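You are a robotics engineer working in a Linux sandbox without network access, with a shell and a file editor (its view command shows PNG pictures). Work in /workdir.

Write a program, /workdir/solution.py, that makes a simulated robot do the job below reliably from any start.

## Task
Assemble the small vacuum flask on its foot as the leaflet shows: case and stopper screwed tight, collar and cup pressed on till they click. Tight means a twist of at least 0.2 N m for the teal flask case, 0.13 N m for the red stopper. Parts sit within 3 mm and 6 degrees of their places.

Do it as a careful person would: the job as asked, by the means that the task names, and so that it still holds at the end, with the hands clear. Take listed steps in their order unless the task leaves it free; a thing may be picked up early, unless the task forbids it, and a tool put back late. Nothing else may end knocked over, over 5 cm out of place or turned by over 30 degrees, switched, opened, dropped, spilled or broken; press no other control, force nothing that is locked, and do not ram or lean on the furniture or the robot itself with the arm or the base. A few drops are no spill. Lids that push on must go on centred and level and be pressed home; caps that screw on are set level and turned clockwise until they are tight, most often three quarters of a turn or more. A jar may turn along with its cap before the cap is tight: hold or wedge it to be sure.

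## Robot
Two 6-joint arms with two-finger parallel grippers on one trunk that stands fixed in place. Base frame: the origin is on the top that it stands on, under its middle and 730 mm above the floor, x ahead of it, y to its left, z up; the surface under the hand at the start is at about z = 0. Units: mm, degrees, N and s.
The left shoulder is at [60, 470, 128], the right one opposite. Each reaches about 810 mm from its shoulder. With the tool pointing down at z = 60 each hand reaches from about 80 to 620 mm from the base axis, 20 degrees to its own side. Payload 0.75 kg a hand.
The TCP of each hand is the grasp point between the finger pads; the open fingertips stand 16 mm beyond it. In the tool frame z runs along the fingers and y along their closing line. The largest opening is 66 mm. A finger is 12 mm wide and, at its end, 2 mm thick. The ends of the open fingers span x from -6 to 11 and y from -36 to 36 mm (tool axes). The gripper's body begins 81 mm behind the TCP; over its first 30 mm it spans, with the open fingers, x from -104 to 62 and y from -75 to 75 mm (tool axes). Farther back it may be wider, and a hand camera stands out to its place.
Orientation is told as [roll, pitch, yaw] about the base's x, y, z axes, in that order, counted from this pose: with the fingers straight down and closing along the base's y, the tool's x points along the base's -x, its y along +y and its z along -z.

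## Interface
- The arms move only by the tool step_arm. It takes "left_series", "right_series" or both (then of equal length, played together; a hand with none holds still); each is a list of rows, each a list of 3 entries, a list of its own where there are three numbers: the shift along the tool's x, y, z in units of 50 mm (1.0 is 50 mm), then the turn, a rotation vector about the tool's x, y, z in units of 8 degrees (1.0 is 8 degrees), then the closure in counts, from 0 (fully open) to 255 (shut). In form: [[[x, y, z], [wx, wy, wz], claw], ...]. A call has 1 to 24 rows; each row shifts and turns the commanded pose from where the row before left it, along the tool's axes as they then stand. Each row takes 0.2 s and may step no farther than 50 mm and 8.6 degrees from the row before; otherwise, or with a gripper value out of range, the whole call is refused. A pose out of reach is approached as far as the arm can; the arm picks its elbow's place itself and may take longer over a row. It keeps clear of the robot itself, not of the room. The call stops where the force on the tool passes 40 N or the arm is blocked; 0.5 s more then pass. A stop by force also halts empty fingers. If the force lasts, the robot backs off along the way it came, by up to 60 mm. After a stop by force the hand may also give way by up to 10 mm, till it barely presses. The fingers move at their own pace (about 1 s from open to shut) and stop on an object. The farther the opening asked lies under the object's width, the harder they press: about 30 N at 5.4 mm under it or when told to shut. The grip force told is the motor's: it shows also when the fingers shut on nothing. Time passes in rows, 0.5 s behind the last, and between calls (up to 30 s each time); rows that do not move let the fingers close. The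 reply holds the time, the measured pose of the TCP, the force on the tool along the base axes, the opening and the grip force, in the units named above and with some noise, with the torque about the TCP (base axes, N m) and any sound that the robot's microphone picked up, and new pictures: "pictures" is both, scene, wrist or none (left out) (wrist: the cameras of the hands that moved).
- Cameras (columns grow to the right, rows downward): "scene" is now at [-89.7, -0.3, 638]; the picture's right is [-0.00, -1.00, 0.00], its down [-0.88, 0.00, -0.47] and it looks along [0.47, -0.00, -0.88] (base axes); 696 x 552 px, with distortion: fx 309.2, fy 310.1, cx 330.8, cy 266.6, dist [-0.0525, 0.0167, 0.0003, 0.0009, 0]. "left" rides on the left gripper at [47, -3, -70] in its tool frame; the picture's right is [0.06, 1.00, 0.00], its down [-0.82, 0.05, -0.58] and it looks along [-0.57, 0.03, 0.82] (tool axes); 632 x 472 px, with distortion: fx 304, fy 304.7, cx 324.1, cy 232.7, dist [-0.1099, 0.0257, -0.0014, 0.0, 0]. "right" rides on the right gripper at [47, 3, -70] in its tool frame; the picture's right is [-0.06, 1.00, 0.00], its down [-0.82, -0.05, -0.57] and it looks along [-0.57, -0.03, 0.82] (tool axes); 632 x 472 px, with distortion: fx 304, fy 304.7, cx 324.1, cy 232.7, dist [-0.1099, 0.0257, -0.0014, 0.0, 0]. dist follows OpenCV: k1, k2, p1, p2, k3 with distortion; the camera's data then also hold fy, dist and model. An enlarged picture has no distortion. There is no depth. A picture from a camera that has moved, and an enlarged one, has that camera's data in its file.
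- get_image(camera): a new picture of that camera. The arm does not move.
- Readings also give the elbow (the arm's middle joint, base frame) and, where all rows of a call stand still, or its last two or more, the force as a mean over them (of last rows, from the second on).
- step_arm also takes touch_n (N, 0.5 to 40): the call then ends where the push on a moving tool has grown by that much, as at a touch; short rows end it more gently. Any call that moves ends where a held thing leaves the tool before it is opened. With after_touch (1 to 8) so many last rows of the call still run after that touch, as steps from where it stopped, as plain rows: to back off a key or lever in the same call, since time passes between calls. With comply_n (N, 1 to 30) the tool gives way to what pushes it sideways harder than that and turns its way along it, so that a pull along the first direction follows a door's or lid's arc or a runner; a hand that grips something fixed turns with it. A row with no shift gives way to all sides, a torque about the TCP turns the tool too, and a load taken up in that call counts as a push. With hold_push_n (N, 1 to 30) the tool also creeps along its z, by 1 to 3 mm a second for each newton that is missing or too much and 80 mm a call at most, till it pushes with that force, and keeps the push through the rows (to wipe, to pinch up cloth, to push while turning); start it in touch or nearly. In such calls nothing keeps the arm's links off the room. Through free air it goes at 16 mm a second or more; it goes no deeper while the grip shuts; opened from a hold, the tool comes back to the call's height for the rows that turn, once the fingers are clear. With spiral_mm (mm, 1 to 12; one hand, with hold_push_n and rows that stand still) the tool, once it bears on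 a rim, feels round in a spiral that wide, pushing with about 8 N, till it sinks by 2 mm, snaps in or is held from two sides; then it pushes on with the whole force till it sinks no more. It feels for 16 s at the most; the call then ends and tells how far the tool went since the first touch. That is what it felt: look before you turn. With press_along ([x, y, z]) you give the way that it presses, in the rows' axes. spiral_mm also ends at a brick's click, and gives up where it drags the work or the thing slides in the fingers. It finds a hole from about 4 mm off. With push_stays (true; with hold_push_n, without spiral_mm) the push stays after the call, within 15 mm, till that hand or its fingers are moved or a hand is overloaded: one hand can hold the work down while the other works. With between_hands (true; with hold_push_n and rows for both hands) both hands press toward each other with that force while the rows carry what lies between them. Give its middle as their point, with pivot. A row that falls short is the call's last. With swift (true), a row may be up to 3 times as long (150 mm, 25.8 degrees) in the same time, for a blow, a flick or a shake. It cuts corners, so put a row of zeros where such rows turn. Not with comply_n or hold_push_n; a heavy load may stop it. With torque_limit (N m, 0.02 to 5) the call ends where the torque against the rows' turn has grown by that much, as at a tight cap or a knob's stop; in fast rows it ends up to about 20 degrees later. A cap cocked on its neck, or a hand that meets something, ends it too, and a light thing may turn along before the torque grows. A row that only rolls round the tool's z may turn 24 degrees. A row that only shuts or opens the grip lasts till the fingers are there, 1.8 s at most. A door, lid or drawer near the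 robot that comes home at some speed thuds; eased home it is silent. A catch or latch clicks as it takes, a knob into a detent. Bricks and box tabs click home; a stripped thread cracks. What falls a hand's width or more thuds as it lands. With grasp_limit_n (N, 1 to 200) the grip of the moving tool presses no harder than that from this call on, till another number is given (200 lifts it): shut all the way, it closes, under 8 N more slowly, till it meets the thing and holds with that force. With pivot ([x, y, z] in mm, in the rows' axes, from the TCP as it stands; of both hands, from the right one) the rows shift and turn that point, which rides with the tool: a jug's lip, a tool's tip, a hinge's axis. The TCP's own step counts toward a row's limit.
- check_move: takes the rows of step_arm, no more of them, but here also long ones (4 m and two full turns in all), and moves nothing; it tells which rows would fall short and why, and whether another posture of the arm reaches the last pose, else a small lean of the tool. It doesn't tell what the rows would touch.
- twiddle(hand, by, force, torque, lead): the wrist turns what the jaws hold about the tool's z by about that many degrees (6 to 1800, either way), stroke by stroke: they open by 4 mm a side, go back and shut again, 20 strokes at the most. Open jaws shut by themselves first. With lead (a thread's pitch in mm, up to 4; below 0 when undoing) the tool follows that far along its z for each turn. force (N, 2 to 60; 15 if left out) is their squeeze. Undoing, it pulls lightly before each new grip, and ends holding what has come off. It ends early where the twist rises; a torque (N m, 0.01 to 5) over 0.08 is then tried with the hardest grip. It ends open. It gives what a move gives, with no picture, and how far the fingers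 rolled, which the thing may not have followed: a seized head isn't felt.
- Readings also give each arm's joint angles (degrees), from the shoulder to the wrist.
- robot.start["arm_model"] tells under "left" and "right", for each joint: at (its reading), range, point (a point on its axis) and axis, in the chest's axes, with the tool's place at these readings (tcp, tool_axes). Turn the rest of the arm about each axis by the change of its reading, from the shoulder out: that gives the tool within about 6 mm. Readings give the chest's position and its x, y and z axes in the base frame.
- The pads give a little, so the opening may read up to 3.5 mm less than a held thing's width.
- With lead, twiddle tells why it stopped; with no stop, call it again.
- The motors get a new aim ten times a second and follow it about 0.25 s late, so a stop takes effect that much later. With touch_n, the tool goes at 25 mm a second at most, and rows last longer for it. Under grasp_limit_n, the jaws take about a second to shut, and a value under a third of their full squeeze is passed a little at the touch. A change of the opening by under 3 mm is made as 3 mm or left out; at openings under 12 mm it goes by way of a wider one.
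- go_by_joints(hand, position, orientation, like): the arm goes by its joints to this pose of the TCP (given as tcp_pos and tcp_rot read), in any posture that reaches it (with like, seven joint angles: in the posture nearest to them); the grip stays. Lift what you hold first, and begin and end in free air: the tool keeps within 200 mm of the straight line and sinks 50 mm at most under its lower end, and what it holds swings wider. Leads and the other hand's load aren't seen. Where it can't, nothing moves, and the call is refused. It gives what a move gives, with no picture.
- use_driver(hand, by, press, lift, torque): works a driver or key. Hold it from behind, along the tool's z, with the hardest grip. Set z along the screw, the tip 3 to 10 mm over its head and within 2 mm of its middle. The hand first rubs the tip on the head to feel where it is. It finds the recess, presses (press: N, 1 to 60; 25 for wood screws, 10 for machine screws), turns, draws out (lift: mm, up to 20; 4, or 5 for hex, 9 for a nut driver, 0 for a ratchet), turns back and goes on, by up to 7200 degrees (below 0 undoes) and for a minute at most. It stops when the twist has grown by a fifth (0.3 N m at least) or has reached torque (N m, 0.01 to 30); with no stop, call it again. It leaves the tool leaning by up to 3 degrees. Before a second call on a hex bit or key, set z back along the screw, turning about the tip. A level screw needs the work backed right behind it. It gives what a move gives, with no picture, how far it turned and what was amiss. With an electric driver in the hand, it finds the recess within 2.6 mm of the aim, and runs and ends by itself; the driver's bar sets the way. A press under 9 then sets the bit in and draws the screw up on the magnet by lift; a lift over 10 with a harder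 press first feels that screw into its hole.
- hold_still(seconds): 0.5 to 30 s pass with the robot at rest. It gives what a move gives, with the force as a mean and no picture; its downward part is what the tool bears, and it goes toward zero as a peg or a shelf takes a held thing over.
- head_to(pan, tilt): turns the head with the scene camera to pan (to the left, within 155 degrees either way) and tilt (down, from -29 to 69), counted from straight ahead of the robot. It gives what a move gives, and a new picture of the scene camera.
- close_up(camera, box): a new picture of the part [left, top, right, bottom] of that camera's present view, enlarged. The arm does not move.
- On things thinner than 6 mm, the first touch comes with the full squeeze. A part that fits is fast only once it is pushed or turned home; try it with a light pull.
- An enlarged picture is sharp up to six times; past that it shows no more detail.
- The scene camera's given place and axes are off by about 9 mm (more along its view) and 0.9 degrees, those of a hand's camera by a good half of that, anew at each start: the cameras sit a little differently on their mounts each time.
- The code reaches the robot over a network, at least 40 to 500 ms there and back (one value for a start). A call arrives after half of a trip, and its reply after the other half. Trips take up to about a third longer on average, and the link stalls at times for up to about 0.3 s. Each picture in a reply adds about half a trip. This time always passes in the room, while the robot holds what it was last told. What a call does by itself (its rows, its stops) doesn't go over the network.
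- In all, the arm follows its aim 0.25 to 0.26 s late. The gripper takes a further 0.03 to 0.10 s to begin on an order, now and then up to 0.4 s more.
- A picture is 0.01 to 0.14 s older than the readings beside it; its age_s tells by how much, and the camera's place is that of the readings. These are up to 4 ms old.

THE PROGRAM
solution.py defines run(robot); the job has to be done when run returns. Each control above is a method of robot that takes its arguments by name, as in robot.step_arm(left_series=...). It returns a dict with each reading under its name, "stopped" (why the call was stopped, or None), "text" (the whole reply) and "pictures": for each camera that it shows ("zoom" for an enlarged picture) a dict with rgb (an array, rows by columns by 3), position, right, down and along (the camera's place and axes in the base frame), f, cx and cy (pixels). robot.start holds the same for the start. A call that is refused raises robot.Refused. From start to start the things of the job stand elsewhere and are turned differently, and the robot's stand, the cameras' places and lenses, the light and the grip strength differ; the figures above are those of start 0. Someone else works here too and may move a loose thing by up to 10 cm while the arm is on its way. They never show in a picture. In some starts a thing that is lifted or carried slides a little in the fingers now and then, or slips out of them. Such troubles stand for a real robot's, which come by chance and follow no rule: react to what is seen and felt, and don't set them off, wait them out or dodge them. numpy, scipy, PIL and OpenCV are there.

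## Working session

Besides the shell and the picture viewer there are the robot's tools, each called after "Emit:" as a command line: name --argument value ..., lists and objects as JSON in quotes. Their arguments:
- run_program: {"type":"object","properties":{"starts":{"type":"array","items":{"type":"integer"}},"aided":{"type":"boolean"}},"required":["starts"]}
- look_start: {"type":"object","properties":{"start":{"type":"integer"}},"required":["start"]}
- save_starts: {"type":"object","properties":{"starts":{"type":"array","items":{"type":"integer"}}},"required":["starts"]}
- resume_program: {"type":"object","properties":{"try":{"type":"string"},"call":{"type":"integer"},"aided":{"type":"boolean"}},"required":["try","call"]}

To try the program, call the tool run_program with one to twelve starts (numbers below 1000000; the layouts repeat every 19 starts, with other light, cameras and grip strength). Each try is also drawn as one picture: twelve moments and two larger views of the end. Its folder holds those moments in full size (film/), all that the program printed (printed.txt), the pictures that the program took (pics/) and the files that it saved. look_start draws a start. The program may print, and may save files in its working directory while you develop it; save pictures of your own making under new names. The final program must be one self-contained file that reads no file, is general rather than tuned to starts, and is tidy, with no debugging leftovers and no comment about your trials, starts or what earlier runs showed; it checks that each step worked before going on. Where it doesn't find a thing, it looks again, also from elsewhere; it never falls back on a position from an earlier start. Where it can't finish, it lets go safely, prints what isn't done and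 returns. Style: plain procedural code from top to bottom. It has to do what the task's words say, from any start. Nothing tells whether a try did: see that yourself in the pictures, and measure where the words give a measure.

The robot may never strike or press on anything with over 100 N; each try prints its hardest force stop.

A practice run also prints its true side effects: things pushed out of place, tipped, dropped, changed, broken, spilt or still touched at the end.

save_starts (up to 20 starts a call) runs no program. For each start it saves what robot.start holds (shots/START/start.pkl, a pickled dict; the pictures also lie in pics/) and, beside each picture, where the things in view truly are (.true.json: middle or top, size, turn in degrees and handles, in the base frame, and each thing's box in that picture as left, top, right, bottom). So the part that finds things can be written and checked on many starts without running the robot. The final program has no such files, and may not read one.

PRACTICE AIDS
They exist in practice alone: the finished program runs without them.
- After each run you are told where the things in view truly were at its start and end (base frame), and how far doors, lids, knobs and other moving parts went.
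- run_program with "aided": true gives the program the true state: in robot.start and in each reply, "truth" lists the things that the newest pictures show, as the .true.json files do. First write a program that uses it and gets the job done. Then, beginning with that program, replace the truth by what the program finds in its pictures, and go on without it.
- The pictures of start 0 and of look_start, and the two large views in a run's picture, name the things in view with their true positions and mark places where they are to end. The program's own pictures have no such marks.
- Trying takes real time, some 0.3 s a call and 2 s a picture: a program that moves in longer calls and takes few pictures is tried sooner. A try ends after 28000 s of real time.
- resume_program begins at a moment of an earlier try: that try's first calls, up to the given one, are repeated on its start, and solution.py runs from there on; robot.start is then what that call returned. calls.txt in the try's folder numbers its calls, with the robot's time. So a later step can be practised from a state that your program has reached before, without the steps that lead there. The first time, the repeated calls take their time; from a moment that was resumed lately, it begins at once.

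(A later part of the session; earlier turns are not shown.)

```bash
cd /workdir; cat src/10_geometry.py src/50_motion.py
```

```text
"""Assemble the small vacuum flask on its foot.

Everything is measured by matching the outlines of known shapes to the edges in the
pictures. One Kalman filter holds the poses of the parts, the places of the cameras and
the errors of both arms, so every picture also refines the calibration.

Units are mm and degrees. A pose is a 4 x 4 matrix in the base frame. A part's own frame
has its origin in the middle of its lower end and z along its axis, as it sits in the flask.
"""
import warnings
from contextlib import suppress
from copy import copy, deepcopy
from functools import lru_cache
from itertools import chain, islice, product
from types import SimpleNamespace

import cv2
import numpy as np
from numpy.linalg import inv, norm
from scipy.optimize import minimize
from scipy.sparse.csgraph import dijkstra
from scipy.spatial.transform import Rotation

HANDS = ("left", "right")
PARTS = ("cushion", "liner", "ring", "seal", "case", "collar", "stopper", "cup")
SOFT = ("cushion", "seal")
LONG = ("liner", "case")

# Sections (radius, height) of the round things, counter-clockwise.
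PROFILE = {
    "foot": [(0, 5), (33.5, 5), (33.5, 17.2), (24.95, 17.2), (24.95, 26.6), (21.85, 26.6),
             (20.6, 25.3), (20.6, 16.5), (0, 16.5)],
    "stand": [(0, 0), (31, 0), (31, 42), (24.5, 42), (24.5, 15), (0, 15)],
    "cushion": [(6.9, 0), (18.5, 0), (20, 1.5), (20, 18), (19, 19), (11, 19), (6.9, 15)],
    "liner": [(0, 0), (2.3, 0), (5, 6), (5.8, 13.5), (17, 13.5), (21.3, 16.5), (23.5, 22),
              (23.5, 117), (22, 120.3), (15.6, 128), (14.6, 130.5), (14.6, 151), (12, 151),
              (12, 130), (0, 130)],
    "ring": [(21, 0), (25.5, 0), (25.5, 9), (23, 13), (15.55, 13), (15.55, 5.1)],
    "seal": [(15.7, 0), (19, 0), (19, 10), (18, 11), (11.5, 11), (11.5, 8.3), (15.7, 8.3)],
    "case": [(27, 0), (29.5, 0), (29.5, 147), (28.5, 148), (26, 148), (26, 157.2), (22.45, 161),
             (22.45, 176), (18.5, 176), (17, 174.6), (17, 157), (24, 146), (27, 144)],
    "collar": [(12.9, 0), (16.05, 0), (16.05, 11), (23, 11), (24.5, 21), (14.9, 21),
               (12.9, 19)],
    "stopper": [(0, 0), (12, 0), (12, 13), (18.5, 13), (18.5, 28), (17.5, 29), (0, 29)],
    "cup": [(27, 0), (29.5, 0), (29.5, 41.5), (24.4, 58), (0, 58), (0, 55), (22, 55), (27, 41)],
}
RADIUS = {name: max(r for r, z in section) for name, section in PROFILE.items()}
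HEIGHT = {name: max(z for r, z in section) for name, section in PROFILE.items()}

# The tilts at which a thing can rest on the table; at the first it is laid out.
RESTS = {"foot": (0,), "stand": (0,), "cushion": (0, 180, 90), "liner": (90, 180),
         "ring": (0, 180, 90), "seal": (0, 180, 90), "case": (90, 0, 180),
         "collar": (0, 180, 57.7, 85), "stopper": (0, 180, 63.4, 90), "cup": (0, 180, 90, 105)}

# For each part: what it goes on, its height over the table when it is home, and how much
# higher it is when it rests there loosely and when the two first meet.
SEAT = {"cushion": ("foot", 17.3, 0, 9.3), "liner": ("cushion", 23, 0, 13.5),
        "ring": ("liner", 145.5, 0, 28.5), "seal": ("liner", 166.3, 0, 8),
        "case": ("foot", 18, 8, 160), "collar": ("case", 183, 1.3, 11),
        "stopper": ("collar", 189.5, 10, 14.5), "cup": ("collar", 166, 1.5, 53)}

# The plate under the foot and its four clamps, as (low corner, high corner).
PLATE = np.array([[(-50, -55, 0), (50, 55, 5)],
                  [(33.2, -12, 5), (44, 12, 14.2)], [(-44, -12, 5), (-33.2, 12, 14.2)],
                  [(-12, 33.2, 5), (12, 44, 14.2)], [(-12, -44, 5), (12, -33.2, 14.2)]])
# The next workplace on the table, which is not ours to touch, as boxes from the foot.
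NEXT_DOOR = np.array([[(-100, 570, 0), (220, 1000, 60)], [(220, 560, 0), (500, 1000, 270)]])


# ---------------------------------------------------------------- poses

def frame(place=(0, 0, 0), turn=(0, 0, 0)):
    """The pose with this position and rotation vector."""
    pose = np.eye(4)
    pose[:3, :3] = cv2.Rodrigues(np.radians(np.array(turn, float)))[0]
    pose[:3, 3] = place
    return pose


def nudged(pose, step):
    """The pose after a shift and a turn along its own axes."""
    return pose @ frame(step[:3], step[3:])


def gap(start, end):
    """The shift and turn, along the first pose's axes, that lead to the second."""
    step = inv(start) @ end
    return np.r_[step[:3, 3], Rotation.from_matrix(step[:3, :3]).as_rotvec(degrees=True)]


def apply(pose, points):
    return np.asarray(points, float) @ pose[:3, :3].T + pose[:3, 3]


def box_corners(box):
    return list(product(*box.T))


def lifted(pose, height):
    return frame((0, 0, height)) @ pose


def spun(pose, turn):
    return pose @ frame(turn=(0, 0, turn))


def angle(a, b):
    return np.degrees(np.arccos(np.clip(np.dot(a, b) / (norm(a) * norm(b)), -1, 1)))


def tilt_of(pose):
    return angle(pose[:3, 2], (0, 0, 1))


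# ---------------------------------------------------------------- the arms

SHOULDER = {"left": np.array([60.0, 470, 128]), "right": np.array([60.0, -470, 128])}
JOINT_SIGN = {"left": np.array([-1, 1, 1, -1, 1, -1]), "right": np.ones(6)}
JOINT_AXIS = np.eye(3)[[2, 1, 1, 0, 1, 0]]
JOINT_STEP = np.array([(0, 0, 0), (0, 0, 0), (59.55, 0, 300), (300, 0, 0), (0, 0, 0), (0, 0, 0)])
# The camera's post with its socket, and the arms' sockets, as (one end, other end, radius).
TRUNK = [((0, 0, 0), (0, 0, 10), 58), ((0, 0, 10), (0, 0, 55), 45),
         ((0, 0, 55), (-120, 0, 450), 24),
         ((60, 470, 0), (60, 470, 15), 115), ((60, -470, 0), (60, -470, 15), 115),
         ((60, 470, 15), (60, 470, 150), 75), ((60, -470, 15), (60, -470, 150), 75)]
REACH = 597
FLANGE = frame((199.8, 0, 0), (0, 90, 0))
DOWN = frame(turn=(0, 180, 0))

# A finger's cross-sections (z, least x, most x, thickness), and the gripper's body as boxes.
FINGER = np.array([(16.5, -1, 8.5, 2), (6, -5.5, 10.5, 8), (-12, -12, 13, 16), (-45, -20, 20, 26),
                   (-81, -25, 25, 32)])
PALM = np.array([[(-35, -75, -111), (35, 75, -81)], [(-104, -35, -140), (0, 35, -85)],
                 [(-40, -35, -200), (40, 35, -111)], [(35, -25, -105), (62, 25, -65)]])

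# Midway between the fingertips.
PAD = np.array([3.3, 0, 16])

# The joint ranges in use: they keep the elbows off the trunk and the room beside the table.
JOINT_LOW = np.array([-40, -28, 17, -150, 12, -171])
JOINT_HIGH = np.array([75.5, 66, 170, 150, 122, 171])


def link_poses(hand, joints):
    """The poses of the six joints and of the tool."""
    pose, poses = frame(SHOULDER[hand]), []
    turns = JOINT_SIGN[hand] * joints - [0, 0, 90, 0, 0, 0]
    for step, axis, turn in zip(JOINT_STEP, JOINT_AXIS, turns):
        pose = pose @ frame(step, axis * turn)
        poses.append(pose)
    return poses + [pose @ FLANGE]


def joints_for(hand, tool):
    """The joint angles that put the tool there; the arm stretches toward what is too far."""
    wrist = tool[:3, 3] - FLANGE[0, 3] * tool[:3, 2] - SHOULDER[hand]
    upper, fore, far = norm(JOINT_STEP[2]), JOINT_STEP[3, 0], norm(wrist)
    at_shoulder, at_elbow = np.degrees(np.arccos(np.clip(
        [(upper ** 2 + far ** 2 - fore ** 2) / (2 * upper * far),
         (upper ** 2 + fore ** 2 - far ** 2) / (2 * upper * fore)], -1, 1)))
    crank = angle(JOINT_STEP[2], (0, 0, 1))
    waist = np.degrees(np.arctan2(wrist[1], wrist[0]))
    shoulder = angle(wrist, (0, 0, 1)) - at_shoulder - crank
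    elbow = 180 - at_elbow + crank
    forearm = frame(turn=(0, 0, waist)) @ frame(turn=(0, shoulder + elbow - 90, 0))
    rest = forearm[:3, :3].T @ tool[:3, :3] @ FLANGE[:3, :3].T
    roll, bend, spin = np.degrees([np.arctan2(rest[1, 0], -rest[2, 0]),
                                   np.arccos(np.clip(rest[0, 0], -1, 1)),
                                   np.arctan2(rest[0, 1], rest[0, 2])])
    return JOINT_SIGN[hand] * np.array([waist, shoulder, elbow, roll, bend, spin])


def backed(hand, tool, distance):
    """The tool drawn back along its fingers, leaning toward the shoulder if the arm is too short."""
    tool = tool @ frame((0, 0, -distance))
    for _ in range(12):
        shoulder = apply(inv(tool), SHOULDER[hand])
        if norm(shoulder + [0, 0, FLANGE[0, 3]]) < REACH:
            break
        tool = tool @ frame(turn=np.cross(shoulder, (0, 0, 1)) / norm(shoulder[:2]))
    return tool


def joint_loads(hand, joints):
    """The pull of gravity on each joint, in units of roughly the forearm's."""
    poses = link_poses(hand, joints)
    masses = ((2, 0.3, poses[2][:3, 3]), (3, 0.7, poses[3][:3, 3]),
              (6, 0.5, apply(poses[6], (-20, 0, 0))))
    loads = np.zeros(6)
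    for j in range(6):
        axis = poses[j][:3, :3] @ JOINT_AXIS[j] * JOINT_SIGN[hand][j]
        arm = sum(mass * (place - poses[j][:3, 3]) for link, mass, place in masses if link > j)
        loads[j] = (axis[1] * arm[0] - axis[0] * arm[1]) / 300
    return loads


def joint_errors(hand, joints, errors):
    """How far the true joint angles lie from those read: offsets, flex and a local rest."""
    return errors[:6] + errors[6:12] * joint_loads(hand, joints) + errors[12:]


def hand_boxes(opening):
    """The gripper as boxes in the tool frame: eight for the fingers, then its body."""
    fingers = []
    for (far, *_), (near, x0, x1, thick) in zip(FINGER, FINGER[1:]):
        fingers += [[(x0, opening / 2, near), (x1, opening / 2 + thick, far)],
                    [(x0, -opening / 2 - thick, near), (x1, -opening / 2, far)]]
    return np.r_[fingers, PALM]


def leaning(tilt, heading=0):
    """A tool pointing down, then tilted toward the heading; above 0 its camera goes under."""
    return frame(turn=(0, 0, heading)) @ frame(turn=(0, -tilt, 0)) @ DOWN


# ---------------------------------------------------------------- moving

def require(condition, trouble):
    """Break off the present attempt where something has not worked."""
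    if not condition:
        raise RuntimeError(trouble)


def act(job, control, **arguments):
    """Call one of the robot's controls, take in its readings and see that nothing was lost."""
    reply = getattr(job.robot, control)(**arguments)
    take_readings(job, reply)
    heard = reply.get("heard") or ""
    job.clicks += heard.count("snap") - heard.count("pop")
    for hand in HANDS:
        part = load_of(job, hand)
        shut = job.opening[hand] < job.held_width - 5
        if part and (shut or "left the tool" in str(reply["stopped"])):
            lose(job, part)
            job.aim[hand] = None
            raise RuntimeError(f"the {part} slipped out of the fingers")
    return reply


def photograph(job, hand):
    still = {hand + "_series": [[[0, 0, 0], [0, 0, 0], job.claw[hand]]]}
    reply = act(job, "step_arm", pictures="wrist", **still)
    return prepared(reply["pictures"][hand], hand + " camera")


def enlarged(job, camera, box):
    return job.robot.close_up(camera=camera, box=[int(edge) for edge in box])["pictures"]["zoom"]


def joint_lag(hand, joints):
    """How far the joints sag from their aim, and how far friction holds them to either side."""
    loads = joint_loads(hand, joints)
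    return (loads * [0, 0.63, 0.35, 0.5, 0.5, 0],
            np.array([0.13, 0.05, 0.05, 0.2, 0.22, 0.22]) + abs(loads) * [0, 0.42, 0.33, 0, 0, 0])


def take_aim(job, hand):
    """Give the arm a known aim again, just where it stands."""
    joints = job.joints[hand] - joint_lag(hand, job.joints[hand])[0]
    tool = link_poses(hand, joints)[6]
    with warnings.catch_warnings():
        warnings.simplefilter("ignore")
        turn = Rotation.from_matrix((tool @ inv(DOWN))[:3, :3]).as_euler("xyz", degrees=True)
    act(job, "go_by_joints", hand=hand, position=tool[:3, 3].tolist(), orientation=turn.tolist(),
        like=np.insert(joints, 2, 0).tolist())
    job.aim[hand] = tool


def send_rows(job, hand, steps, **options):
    """Send shifts and turns of the aim."""
    for first in range(0, len(steps), 24):
        chunk = steps[first:first + 24]
        rows = [[(step[:3] / 50).tolist(), (step[3:] / 8).tolist(), job.claw[hand]] for step in chunk]
        reply = act(job, "step_arm", **{hand + "_series": rows}, **options)
        feeling = "hold_push_n" in options or "torque_limit" in options
        if reply["stopped"] or feeling:
            job.aim[hand] = None
        require(feeling or not reply["stopped"], f"the {hand} arm was stopped: {reply['stopped']}")
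        if job.aim[hand] is not None:
            for step in chunk:
                job.aim[hand] = nudged(job.aim[hand], step)


def follow(job, hand, path):
    """Lead the joints through these readings, aiming off by their sag and friction."""
    joints = job.joints[hand]
    sag, friction = joint_lag(hand, joints)
    aim = job.aim[hand]
    if aim is None:
        aim = link_poses(hand, joints - sag)[6]
    ahead = joints_for(hand, aim) - joints + sag
    pull = np.clip(ahead / friction, -1, 1)
    rest = ahead - pull * friction
    steps = []
    for target in path:
        pull = np.clip(pull + (target - joints) / 0.15, -1, 1)
        rest = rest * np.exp(-norm(target - joints) / 40)
        joints = target
        sag, friction = joint_lag(hand, joints)
        new_aim = link_poses(hand, joints - sag + pull * friction + rest)[6]
        whole = gap(aim, new_aim)
        count = int(max(norm(whole[:3]) / 40, norm(whole[3:]) / 8.3)) + 1
        between = [nudged(aim, whole * k / count) for k in range(count + 1)]
        steps += [gap(a, b) for a, b in zip(between, between[1:])]
        aim = new_aim
    send_rows(job, hand, steps)


def slide_to(job, hand, goal, pace=10):
    """Move the tool in a straight line, by so many mm a row."""
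    start = where(job, hand)
    whole = gap(start, goal)
    count = int(max(norm(whole[:3]) / pace, norm(whole[3:]) / 6)) + 1
    follow(job, hand, [reading_for(job, hand, nudged(start, whole * (k + 1) / count))
                       for k in range(count)])


def settle(job, hand, goal, point=(0, 0, 0), within=1.5):
    """Bring the tool to a pose, till a point that rides with it is there or it bears on something."""
    for _ in range(6):
        slide_to(job, hand, goal)
        miss = apply(goal, point) - apply(where(job, hand), point)
        if norm(miss) < within or miss[2] < 0 and push(job, hand) > 7:
            break


def centre(job, hand, point, target, within):
    """Bring a point of the tool over a target by the wrist alone, whose joints stick least."""
    for _ in range(12):
        joints, place = job.joints[hand], apply(where(job, hand), point)
        miss = (target - place)[:2]
        wrist = np.eye(6)[3:]
        slope = [apply(tool_at(job, hand, joints + turn), point) - place for turn in wrist]
        slope = np.array(slope)[:, :2]
        turns = slope @ np.linalg.solve(slope.T @ slope + np.eye(2), miss)
        if norm(turns @ slope) < 0.92 * within:
            break
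        follow(job, hand, [joints + turns @ wrist])


def push(job, hand):
    """How hard the tool is pushed upward."""
    return job.reply[hand + "_ft_force"][2]


def sink(job, hand, depth):
    """Move straight down from where the tool is, so that no joint turns back."""
    slide_to(job, hand, lifted(where(job, hand), -depth), 6)


def descend(job, hand, point, target, within, guided=-np.inf):
    """Lower a point of the tool onto a target, or till it bears.

    It is kept over the target down to the height from which something else guides it.
    """

    def height():
        return apply(where(job, hand), point)[2]

    stalls = 0
    for _ in range(30):
        if height() < target[2] + 0.7 or stalls == 2 or push(job, hand) > 9:
            break
        if not stalls and height() > guided:
            centre(job, hand, point, target, within)
        before, left = height(), height() - target[2]
        sink(job, hand, np.clip(left / 4, np.clip(left, 1.5, 3), 12))
        stalls = stalls + 1 if before - height() < 1 and push(job, hand) > 2.5 else 0


def close_in(job, hand, tool):
    """Bring the open fingers exactly to a pose. The last way is downward, so no joint sticks."""
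    settle(job, hand, lifted(tool, 4.5), PAD, 2.5)
    descend(job, hand, PAD, apply(tool, PAD), 1.2)
    centre(job, hand, PAD, apply(tool, PAD), 1)


def joint_path(hand, start, goal, pace):
    """Evenly spaced joint readings from one posture to another."""
    tools = [link_poses(hand, joints)[6] for joints in np.linspace(start, goal, 7)]
    steps = [gap(a, b) for a, b in zip(tools, tools[1:])]
    count = int(6 * max(max(norm(s[:3]) / pace, norm(s[3:]) / 7.5) for s in steps)) + 1
    return list(np.linspace(start, goal, count + 1)[1:])


def set_jaws(job, hand, opening, **options):
    job.claw[hand] = int(np.clip(255 * (1 - opening / 66), 0, 255))
    send_rows(job, hand, [np.zeros(6)] * 2, **options)
```

```bash
cd /workdir; cat src/60_plan.py
```

```text
# ---------------------------------------------------------------- keeping clear

@lru_cache(maxsize=None)
def hand_points(opening):
    """Points on the gripper's faces in the tool frame, and which are on the fingers' ends."""
    sections = np.vstack([np.linspace(a, b, 3, endpoint=False) for a, b in zip(FINGER, FINGER[1:])])
    points = [(x, side * (opening / 2 + y), z) for z, x0, x1, thick in sections
              for x in (x0, (x0 + x1) / 2, x1) for y in (0, thick) for side in (-1, 1)]
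    for low, high in PALM:
        grid = product(*(np.linspace(a, b, int((b - a) / 22) + 2) for a, b in zip(low, high)))
        points += [point for point in grid if ((point == low) | (point == high)).any()]
    return np.array(points), np.array(points)[:, 2] > -60


def cylinder(start, end, radius):
    axis = np.subtract(end, start)
    pose = frame(start)
    pose[:3, :3] = Rotation.align_vectors([axis], [(0, 0, 1)])[0].as_matrix()
    return inv(pose), radius, norm(axis)


def other_hand(hand):
    return HANDS[hand == "left"]


def surroundings(job, hand, touched=()):
    """What a hand has to keep clear of, mostly as cylinders; its finger ends may meet `touched`."""
    other = other_hand(hand)
    elbow, wrist = (link[:3, 3] for link in link_poses(other, job.joints[other])[2:4])
    solids = [(*cylinder(*piece), np.inf, False) for piece in (*TRUNK, (elbow, wrist, 45))]
    blocks = [(inv(where(job, other)), hand_boxes(job.opening[other]))]
    load = np.zeros((0, 3))
    for name in PROFILE:
        if name in job.pose and job.parent[name] == hand:
            load = apply(job.pose[name], hull_points(name))
        elif name in job.pose:
            pose = where(job, name)
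            solids.append((inv(pose), RADIUS[name], HEIGHT[name], np.inf, name in touched))
            if name == "foot":
                solids.append((inv(pose), 46, 15, np.inf, False))
                blocks.append((inv(pose), np.r_[PLATE[:1], NEXT_DOOR]))
            if name == "case":
                top = middle(name, pose)[2] + (47 if abs(pose[2, 2]) > 0.9 else 25)
                solids.append((inv(pose @ frame((0, 0, 52))), 53, 80, top, name in touched))
    into, radius, length, top, allowed = map(np.array, zip(*solids))
    return SimpleNamespace(into=into, radius=radius[:, None], length=length[:, None],
                           top=top[:, None], allowed=allowed, blocks=blocks, load=load,
                           leaflet=job.leaflet, opening=round(job.opening[hand]))


def clearance(hand, joints, room):
    """The least distance of an arm and its load from the surroundings."""
    links = link_poses(hand, joints)
    local, ends = hand_points(room.opening)
    forearm = apply(links[2], [(x, 0, 0) for x in range(0, 301, 50)])
    points = np.r_[apply(links[6], np.r_[local, room.load]), forearm]
    ends = np.r_[ends, np.ones(len(room.load), bool), np.zeros(len(forearm), bool)]
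    x, y, z = (room.into[:, :3, :3] @ points.T + room.into[:, :3, 3:]).transpose(1, 0, 2)
    beside, beyond = np.sqrt(x * x + y * y) - room.radius, abs(z - room.length / 2) - room.length / 2
    away = np.maximum(np.maximum(beside, beyond), points[:, 2] - room.top)
    away[np.ix_(room.allowed, ends)] = np.inf
    away = np.minimum(away.min(0), points[:, 2] + 2 * ends)
    for into, boxes in room.blocks:
        local = apply(into, points).T
        outside = np.maximum(boxes[:, 0, :, None] - local, local - boxes[:, 1, :, None])
        away = np.minimum(away, outside.max(1).min(0))
    if room.leaflet is not None:
        x, y, z = apply(inv(room.leaflet), points).T
        _, half, high = LEAFLET[2]
        away = np.minimum(away, np.max([0.34 * z - 0.94 * x, abs(y) - half, z - high], 0))
    away[-len(forearm):] -= 35
    return away.min()


def awkwardness(job, hand, tool, room, least=3):
    """How unfit a pose of the tool is: near to things or joint limits. Infinite if impossible."""
    joints = joints_for(hand, tool)
    if (joints < JOINT_LOW - 5).any() or (joints > JOINT_HIGH + 5).any():
        return np.inf
    reading = reading_for(job, hand, tool)
    spare = np.minimum(reading - JOINT_LOW, JOINT_HIGH - reading)
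    if spare.min() < 0:
        return np.inf
    free = clearance(hand, joints, room)
    if free < least:
        return np.inf
    return (3 * np.exp(-free / 8) + np.exp(-spare / [3, 5, 10, 10, 12, 8]).sum()
            + (abs(joints[3]) + abs(joints[5])) / 600)


def travel(job, hand, tool):
    """Bring the tool to a pose through free air, by a short way that is clear."""
    if job.aim[hand] is None:
        take_aim(job, hand)
    room = surroundings(job, hand)
    stations = [job.joints[hand], reading_for(job, hand, tool)]
    for pose, up, back in product((where(job, hand), tool), (50, 120, 200, 280), (0, 100, 200)):
        home = (SHOULDER[hand] + [100, 0, 0] - pose[:3, 3]) * [1, 1, 0]
        joints = reading_for(job, hand, frame(home / norm(home) * back + [0, 0, up]) @ pose)
        stations.append(np.clip(joints, JOINT_LOW, JOINT_HIGH))
    places = np.array([link_poses(hand, joints)[6][:3, 3] for joints in stations])

    def free(joints):
        return clearance(hand, joints + joint_errors(hand, joints, job.errors[hand]), room)

    at_ends = np.array([free(joints) for joints in stations[:2]])

    def toll(a, b):
        """What a leg costs beyond its length, for passing nearer to things than is wanted."""
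        lack = 0
        for joints in joint_path(hand, stations[a], stations[b], 30):
            from_ends = norm(link_poses(hand, joints)[6][:3, 3] - places[:2], axis=1)
            lack = max(lack, min(30, *(at_ends - 3 + 0.15 * from_ends)) - free(joints))
            if lack > 10:
                return np.inf
        return 60 * lack

    costs, checked = norm(places[:, None] - places, axis=2) + 30, set()
    while True:
        lengths, onward = dijkstra(costs, indices=1, return_predecessors=True)
        require(lengths[0] < np.inf, f"no way is clear for the {hand} arm")
        legs = [(0, onward[0])]
        while legs[-1][1] != 1:
            legs.append((legs[-1][1], onward[legs[-1][1]]))
        if checked.issuperset(legs):
            break
        for a, b in set(legs) - checked:
            costs[b, a] += toll(a, b)
        checked.update(legs)
    follow(job, hand, [joints for a, b in legs
                       for joints in joint_path(hand, stations[a], stations[b], 35)])


def park(job, hand):
    """Raise a hand in front of its own shoulder, out of the scene camera's way."""
    tool = frame((250, SHOULDER[hand][1], 280)) @ DOWN
    if norm(gap(where(job, hand), tool)) > 15:
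        travel(job, hand, tool)


# ---------------------------------------------------------------- choosing grasps

# Where a part may be taken, best first: the height of the pads on it, the lowest that the
# fingertips may reach, the width between the pads, and how far beside the axis they close.
# The seal would squash, so it is taken by its wall.
HOLDS = {"cushion": [(15, 12, 40, 0)], "ring": [(6, 2, 51, 0)],
         "seal": [(9.5, 3.5, 9, 14.5), (9.5, 3.5, 9, -14.5)],
         "collar": [(19, 12.5, 49, 0)], "stopper": [(22, 14.5, 37, 0)], "cup": [(33, 18, 59, 0)],
         "liner": [(105, 0, 47, 0), (116, 0, 47, 0), (88, 0, 47, 0), (141, 130, 29.5, 0)],
         "case": [(142, 0, 59, 0), (171, 161.5, 45, 0)]}
SQUEEZE = {"cushion": 4, "liner": 25, "ring": 10, "seal": 10, "case": 200, "collar": 15,
           "stopper": 15, "cup": 15}
# The heights at which a part is taken across its whole width, just to shift it or turn it over.
WAISTS = {"cushion": (6, 13), "liner": (40, 70, 105), "ring": (3, 7), "seal": (3, 7),
          "case": (35, 142), "collar": (14, 18), "stopper": (17, 23), "cup": (20, 33)}
ON_EDGE = (70, 75, 80, 90)


def new_grasp(part, point, tilt, beyond, **rest):
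    """A grasp with the fingertips so far beyond a point of the part; its tool is in that frame."""
    tool = frame(point) @ leaning(tilt) @ frame((0, 0, beyond) - PAD)
    return SimpleNamespace(part=part, tool=tool, tilt=tilt, **rest)


def placing_grasps(part):
    """The grasps with which a part can be put into its seat."""
    tilts = (10, 0, 20, -20, 30, -30, 40, -40, 50, -50)
    if part in LONG:
        tilts = (-70, -50, -60, -80, -90, -100, -30, 0, 60, 70, 80, 90)
    for (rank, hold), tight, tilt in product(enumerate(HOLDS[part]), (0, 1), tilts):
        height, lowest, width, beside = hold
        drop, lean = np.cos(np.radians(tilt)), abs(np.sin(np.radians(tilt)))
        beyond = min(6 if tight else 14, (height - lowest - 5 * lean) / max(drop, 0.1))
        yield new_grasp(part, (0, beside, height), tilt, beyond, width=width, shut=0,
                        opening=min(66, round(width) + (10 if tight else 18)),
                        back=90 if part in LONG else HEIGHT[part] - lowest + 35,
                        cost=abs(tilt - tilts[0]) / (25 if part == "cup" else 60) + 0.7 * rank + 1.5 * tight)


def shifting_grasps(part):
    """Grasps from any side, for a part that has to be laid out anew."""
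    width = 2 * RADIUS[part]
    for height, beyond, tilt in product(WAISTS[part], (10, 5, 2), range(-180, 180, 5)):
        yield new_grasp(part, (0, 0, height), tilt, beyond, width=width,
                        shut=width - 5 if part == "seal" else 0,
                        opening=min(66, round(width) + 16), back=35 + width / 2 + beyond,
                        cost=3 / beyond)


def on_stack(job, part, pose):
    return norm((pose - seat_of(job, part))[:2, 3]) < 15 and pose[2, 3] > 12


def rise(job, part, pose):
    """How far a part has to be lifted from a pose to be free."""
    if on_stack(job, part, pose):
        return max(10, seat_of(job, part)[2, 3] + SEAT[part][3] + 15 - pose[2, 3])
    return 35


def room_at(job, hand, part, pose):
    """The surroundings of an empty hand that works on a part in this pose."""
    trial = imagined(job)
    put(trial, part, None, pose, np.zeros(6))
    stack = ["foot", *stacked(job)] if on_stack(job, part, pose) else []
    return surroundings(trial, hand, [part, *stack])


def best_turn(job, hand, pose, grip, room, back, up):
    """The least awkward turn of a grip about a part's axis, with room to draw back and to lift."""
    best = np.inf, None
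    for turn in range(0, 360, 10):
        tool = spun(pose, turn) @ grip
        cost = 4 * abs(tool[2, 1]) if tool[2, 3] > 100 or tool[2, 2] < -0.3 else np.inf
        if cost < best[0]:
            cost += awkwardness(job, hand, tool, room) / 2
        if cost < best[0]:
            cost += sum(awkwardness(job, hand, other, room)
                        for other in (backed(hand, tool, back), lifted(tool, up))) / 2
        if cost < best[0]:
            best = cost, turn
    return best


def ways_to_reach(job, part, grasps, up, hands=HANDS):
    """Those of the grasps that reach a part where it rests, with hand and turn; the best first."""
    pose, ways = where(job, part), []
    rooms = {hand: room_at(job, hand, part, pose) for hand in hands}
    for grasp, hand in product(grasps, hands):
        rooms[hand].opening = grasp.opening
        cost, turn = best_turn(job, hand, pose, grasp.tool, rooms[hand], grasp.back, up)
        if turn is not None:
            failures = [other for other in job.failed if other and other.part == part
                        and other.hand == hand and abs(other.tilt - grasp.tilt) < 15]
            cost += 0.3 * len(failures) ** 2
            ways.append(SimpleNamespace(**dict(vars(grasp), hand=hand, turn=turn,
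                                               cost=grasp.cost + cost)))
    return sorted(ways, key=lambda grasp: grasp.cost)


def best_way(job, part, ways, goal):
    """The one of these grasps by which a part is best set down at the goal, if any."""
    rooms = {hand: room_at(job, hand, part, goal) for hand in HANDS}
    best, up = (np.inf, None), rise(job, part, goal)
    for grasp in ways:
        if grasp.cost < best[0]:
            rooms[grasp.hand].opening = grasp.opening
            cost, _ = best_turn(job, grasp.hand, goal, grasp.tool, rooms[grasp.hand], 45, up)
            if grasp.cost + cost < best[0]:
                best = grasp.cost + cost, grasp
    return best[1]


def way_to_seat(job, part):
    """The best grasp that takes a part from where it rests straight to its seat, if any."""
    pose = where(job, part)
    if part in LONG or tilt_of(pose) < 30:
        ways = ways_to_reach(job, part, placing_grasps(part), rise(job, part, pose))
        return best_way(job, part, ways, seat_of(job, part))
    return None


def spare_places(job, hand, part, tilt):
    """Poses in which a part can be set down with room around it, those in easy reach first."""
    others = [apply(where(job, name), solid_points(name))
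              for name in PROFILE if name in job.pose and name != part]
    others = np.vstack(others + [apply(where(job, "foot"), box_corners(PLATE[0]))])
    spots = sorted(product(range(160, 401, 40), range(-440, 441, 40), [0]),
                   key=lambda spot: norm(np.subtract(spot, (300, SHOULDER[hand][1] / 2, 0))))
    rest, points = on_table(part, tilt), solid_points(part)
    for spot, turn in product(spots, range(0, 360, 45) if tilt else [0]):
        pose = frame(spot, (0, 0, turn)) @ rest
        if norm(apply(pose, points)[:, None, :2] - others[:, :2], axis=2).min() > 45:
            yield pose


def clears_table(grasp, pose):
    """Whether the hand stays over the table when it holds a part in this pose."""
    points, ends = hand_points(grasp.opening)
    return any((apply(spun(pose, turn) @ grasp.tool, points)[:, 2] + 2 * ends).min() > 3
               for turn in (0, 90, 180, 270))


def way_to_table(job, part):
    """A grasp and a pose on the table that bring a part nearer to its seat.

    What lies upside down can't be righted in one go: it is first set on its edge.
    """
    pose, usual = where(job, part), RESTS[part][0]
    ways = ways_to_reach(job, part, shifting_grasps(part), rise(job, part, pose))
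    require(ways, f"neither hand can take the {part} where it lies")
    for tilt in (usual, *(tilt for tilt in ON_EDGE if tilt < tilt_of(pose) - 30), tilt_of(pose)):
        rest = lifted(on_table(part, tilt), -1)
        fitting = [grasp for grasp in ways if clears_table(grasp, rest)][:20]
        for place in islice(spare_places(job, ways[0].hand, part, tilt), 40 if fitting else 0):
            grasp = best_way(job, part, fitting, place)
            trial = imagined(job)
            put(trial, part, None, place, np.zeros(6))
            if grasp and (tilt != usual or way_to_seat(trial, part)):
                return grasp, place
    raise RuntimeError(f"the {part} can't be brought to its seat from how it lies")


def from_above(job, part, depth, opening, tilts):
    """A grasp down a part's axis, with the fingertips this far below its top."""
    grasps = [new_grasp(part, (-PAD[0], 0, HEIGHT[part] - depth), tilt, 0, opening=opening, back=45,
                        cost=abs(tilt) / max(tilts)) for tilt in tilts]
    ways = ways_to_reach(job, part, grasps, 0)
    require(ways, f"neither hand reaches the {part} from above")
    return ways[0]


def from_beside(job, hand, part, height):
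    """A grasp that holds a part of the stack and leaves the room above it to the other hand."""
    grasps = [new_grasp(part, (0, 0, height), tilt, 8, opening=66, back=55, cost=abs(tilt + 90) / 30)
              for tilt in (-100, -90, -80, -70)]
    ways = ways_to_reach(job, part, grasps, 0, [hand])
    require(ways, f"the {hand} hand does not reach the {part} from beside")
    return ways[0]
```

```bash
cd /workdir; cat src/70_look.py; sed -n 20,34p runs/037_start11/calls.txt | cut -c1-600
```

```text
# ---------------------------------------------------------------- looking

def find_fingers(job, hand):
    """Learn how the camera sits on a hand from where it sees the open fingers."""
    job.lens[hand] = prepared(job.robot.start["pictures"][hand], hand + " camera")
    measure(job, job.lens[hand], hand)


def aim_head(job):
    """Turn the scene camera to the table, and divide its view of the work area in four."""
    picture = act(job, "head_to", pan=0, tilt=63)["pictures"]["scene"]
    put(job, "scene camera", None, camera_pose(picture), [7, 7, 10, 1, 1, 1])
    job.lens["scene"] = picture
    pixels = project(picture, apply(inv(camera_pose(picture)), table_grid(40)))
    pixels = np.clip(pixels, 0, np.array(picture["rgb"].shape[1::-1]) - 1)
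    low, size = pixels.min(0), np.ptp(pixels, axis=0)
    job.tiles = [np.r_[low + size * corner, low + size * np.add(corner, 0.52)]
                 for corner in product((0, 0.48), repeat=2)]


def overview(job, focus=750):
    """One sharp picture of the work area, put together from enlarged parts."""
    tiles = [enlarged(job, "scene", box) for box in job.tiles]
    spans = [(np.array([(0, 0), tile["rgb"].shape[1::-1]]) - [tile["cx"], tile["cy"]]) / tile["f"]
             for tile in tiles]
    low, high = np.min(spans, (0, 1)) * focus, np.max(spans, (0, 1)) * focus
    width, height = (high - low).astype(int)
    rgb = np.zeros((height, width, 3), np.uint8)
    for tile in tiles:
        k = focus / tile["f"]
        shift = np.array([(k, 0, -low[0] - k * tile["cx"]), (0, k, -low[1] - k * tile["cy"])])
        cv2.warpAffine(tile["rgb"], shift, (width, height), rgb, borderMode=cv2.BORDER_TRANSPARENT)
    return prepared(dict(rgb=rgb, f=focus, cx=-low[0], cy=-low[1]), "scene camera")


def look_closer(job, part):
    """Make sure which way up a fallen part lies, in a much enlarged picture."""
    lens = job.lens["scene"]
    centre = project(lens, apply(inv(where(job, "scene camera")), middle(part, where(job, part))))
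    centre = np.clip(centre, 80, np.array(lens["rgb"].shape[1::-1]) - 81)
    picture = enlarged(job, "scene", np.r_[centre - 80, centre + 80])
    search(job, prepared(picture, "scene camera"), [part])


def locate(job, picture):
    """Find the things whose place is not known or has changed."""
    wanted = [name for name in COLOUR if name not in job.pose]
    for part in PARTS:
        if part in job.pose and job.parent[part] is None:
            loosen(job, part, [2, 2, 0, 0, 0, 2])
            if not measure(job, picture, part):
                wanted.append(part)
    search(job, picture, wanted)
    for part in wanted:
        if part in job.upset and part in job.pose:
            look_closer(job, part)
        elif part in job.upset and part == PARTS[len(job.done)]:
            put_in_seat(job, part, SEAT[part][2])
            inside = apply(where(job, part), solid_points(part))
            if sample(job, picture, of_colour(tints(job, picture), part), inside).mean() < 0.5:
                forget(job, part)


def survey(job):
    """See from the head where the loose things are, and whether the stack still stands."""
    picture = overview(job)
    locate(job, picture)
    stack = stacked(job)
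    for part in stack:
        fast = part in job.done and "case" in job.done
        if fast or track(job, picture, part, [2, 2, 2, 2, 2, 0]) or seen_closely(job, part):
            break
        print(f"The {part} has left its place.")
        lose(job, part)
    if stacked(job) != stack:
        locate(job, picture)


def observe(job, hand, names):
    """Take a picture with a hand's camera and measure these things. Gives those it showed."""
    picture = photograph(job, hand)
    seen = []
    for name in names:
        if name == "foot":
            found = measure(job, picture, name)
        elif job.parent[name] == hand:
            slides = likely_slides(job, picture, name)
            found = track(job, picture, name, [1.5, 1, 1.5, 3, 3, 3], slides)
        elif job.parent[name] is None:
            found = track(job, picture, name, [3, 3, 0.5, 1, 1, 2])
        else:
            found = track(job, picture, name, [0.7, 0.7, 0.5, 2, 2, 0])
        if found:
            seen.append(name)
    return seen


def viewing(point, tilt, heading, distance):
    """The pose of a tool whose camera sees the point between the fingers from this far."""
    return frame(point) @ leaning(tilt, heading) @ frame((0.375 * distance - 47, 0, 70 - 0.927 * distance))


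def views_of(job, hand, point, distance):
    """The poses from which a hand can view a point with room to spare, the easiest first."""
    room = surroundings(job, hand)
    tools = [viewing(point, tilt, heading, distance)
             for tilt in (20, -10, -35, -65) for heading in range(0, 360, 20)]
    costs = np.array([awkwardness(job, hand, tool, room, 30) for tool in tools])
    return [tools[i] for i in costs.argsort() if costs[i] < np.inf]


def seen_closely(job, name):
    """Whether a hand's camera shows a thing where it is believed to be."""
    for hand in HANDS:
        for tool in views_of(job, hand, apply(where(job, name), (0, 0, HEIGHT[name])), 170)[:1]:
            travel(job, hand, tool)
            seen = observe(job, hand, [name])
            park(job, hand)
            if seen:
                return True
    return False


def hunt(job, name):
    """Search the table with the hands' cameras for a thing that the head does not see."""
    spots = list(product((400, 250, 80), (0, 200, -200, 400, -400)))
    if name in job.last:
        last = job.last[name][:2]
        spots = [last] + sorted(spots, key=lambda spot: norm(spot - last))
    for (x, y), far_side in product(spots, (False, True)):
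        hand = HANDS[bool(y < 0) != far_side]
        for tool in views_of(job, hand, (x, y, 0), 380)[:1]:
            set_jaws(job, hand, 66)
            travel(job, hand, tool)
            search(job, photograph(job, hand), [name])
            park(job, hand)
        if name in job.pose:
            return
    job.failed += [None] * 5
    raise RuntimeError(f"the {name} is nowhere to be seen")


def calibrate(job, hand):
    """Learn an arm's errors by viewing the plate from postures that differ much."""
    visited, seen = [], []

    def novelty(tool):
        joints = reading_for(job, hand, tool)
        return min([norm((joints - other) * [3, 3, 3, 1, 1, 0.5]) for other in visited], default=0)

    doubt_arm(job, hand)
    for distance in (330, 200, 200, 200, 200, 200):
        views = views_of(job, hand, middle("foot", where(job, "foot")), distance)
        if views:
            travel(job, hand, max(views, key=novelty))
            seen += observe(job, hand, ["foot"])
            visited.append(job.joints[hand])
    park(job, hand)
    require(len(seen) > 3, f"the {hand} camera did not make out the plate")
    job.calibrated.append(hand)


def showing(job, hand, tool, name):
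    """How much of a thing's upper end the hand's camera would see from a pose of the tool."""
    viewer = hand + " camera"
    trial = copy(job)
    trial.joints = {**job.joints, hand: reading_for(job, hand, tool)}
    points, _ = visible_edges(trial, viewer, name)
    points = points[points[:, 2] > HEIGHT[name] - 25]
    pose = inv(where(trial, viewer)) @ where(trial, name)
    return in_picture(job.lens[hand], pose, points, 15).sum()


def peek(job, hand, tool, name):
    """Go to a pose near this one from which the camera sees a thing past the hand's load."""
    room = surroundings(job, hand)
    best = 0, None
    for shift in product(range(-90, 91, 30), range(-90, 91, 30), (15, 40, 70)):
        view = frame(shift) @ tool
        worth = np.exp(-norm(shift) / 150)
        if worth * 250 > best[0] and awkwardness(job, hand, view, room, 8) < np.inf:
            worth *= showing(job, hand, view, name)
            if worth > best[0]:
                best = worth, view
    if best[1] is not None:
        travel(job, hand, best[1])


20 48.3 s step_arm
21 50.8 s step_arm
22 51.7 s step_arm
23 57.8 s step_arm
24 60.6 s step_arm
25 61.5 s step_arm
26 67.5 s step_arm
27 68.8 s go_by_joints
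28 72.4 s step_arm
29 73.6 s go_by_joints
30 74.5 s step_arm
31 74.7 s close_up
32 75.0 s close_up
33 75.3 s close_up
34 75.5 s close_up
```

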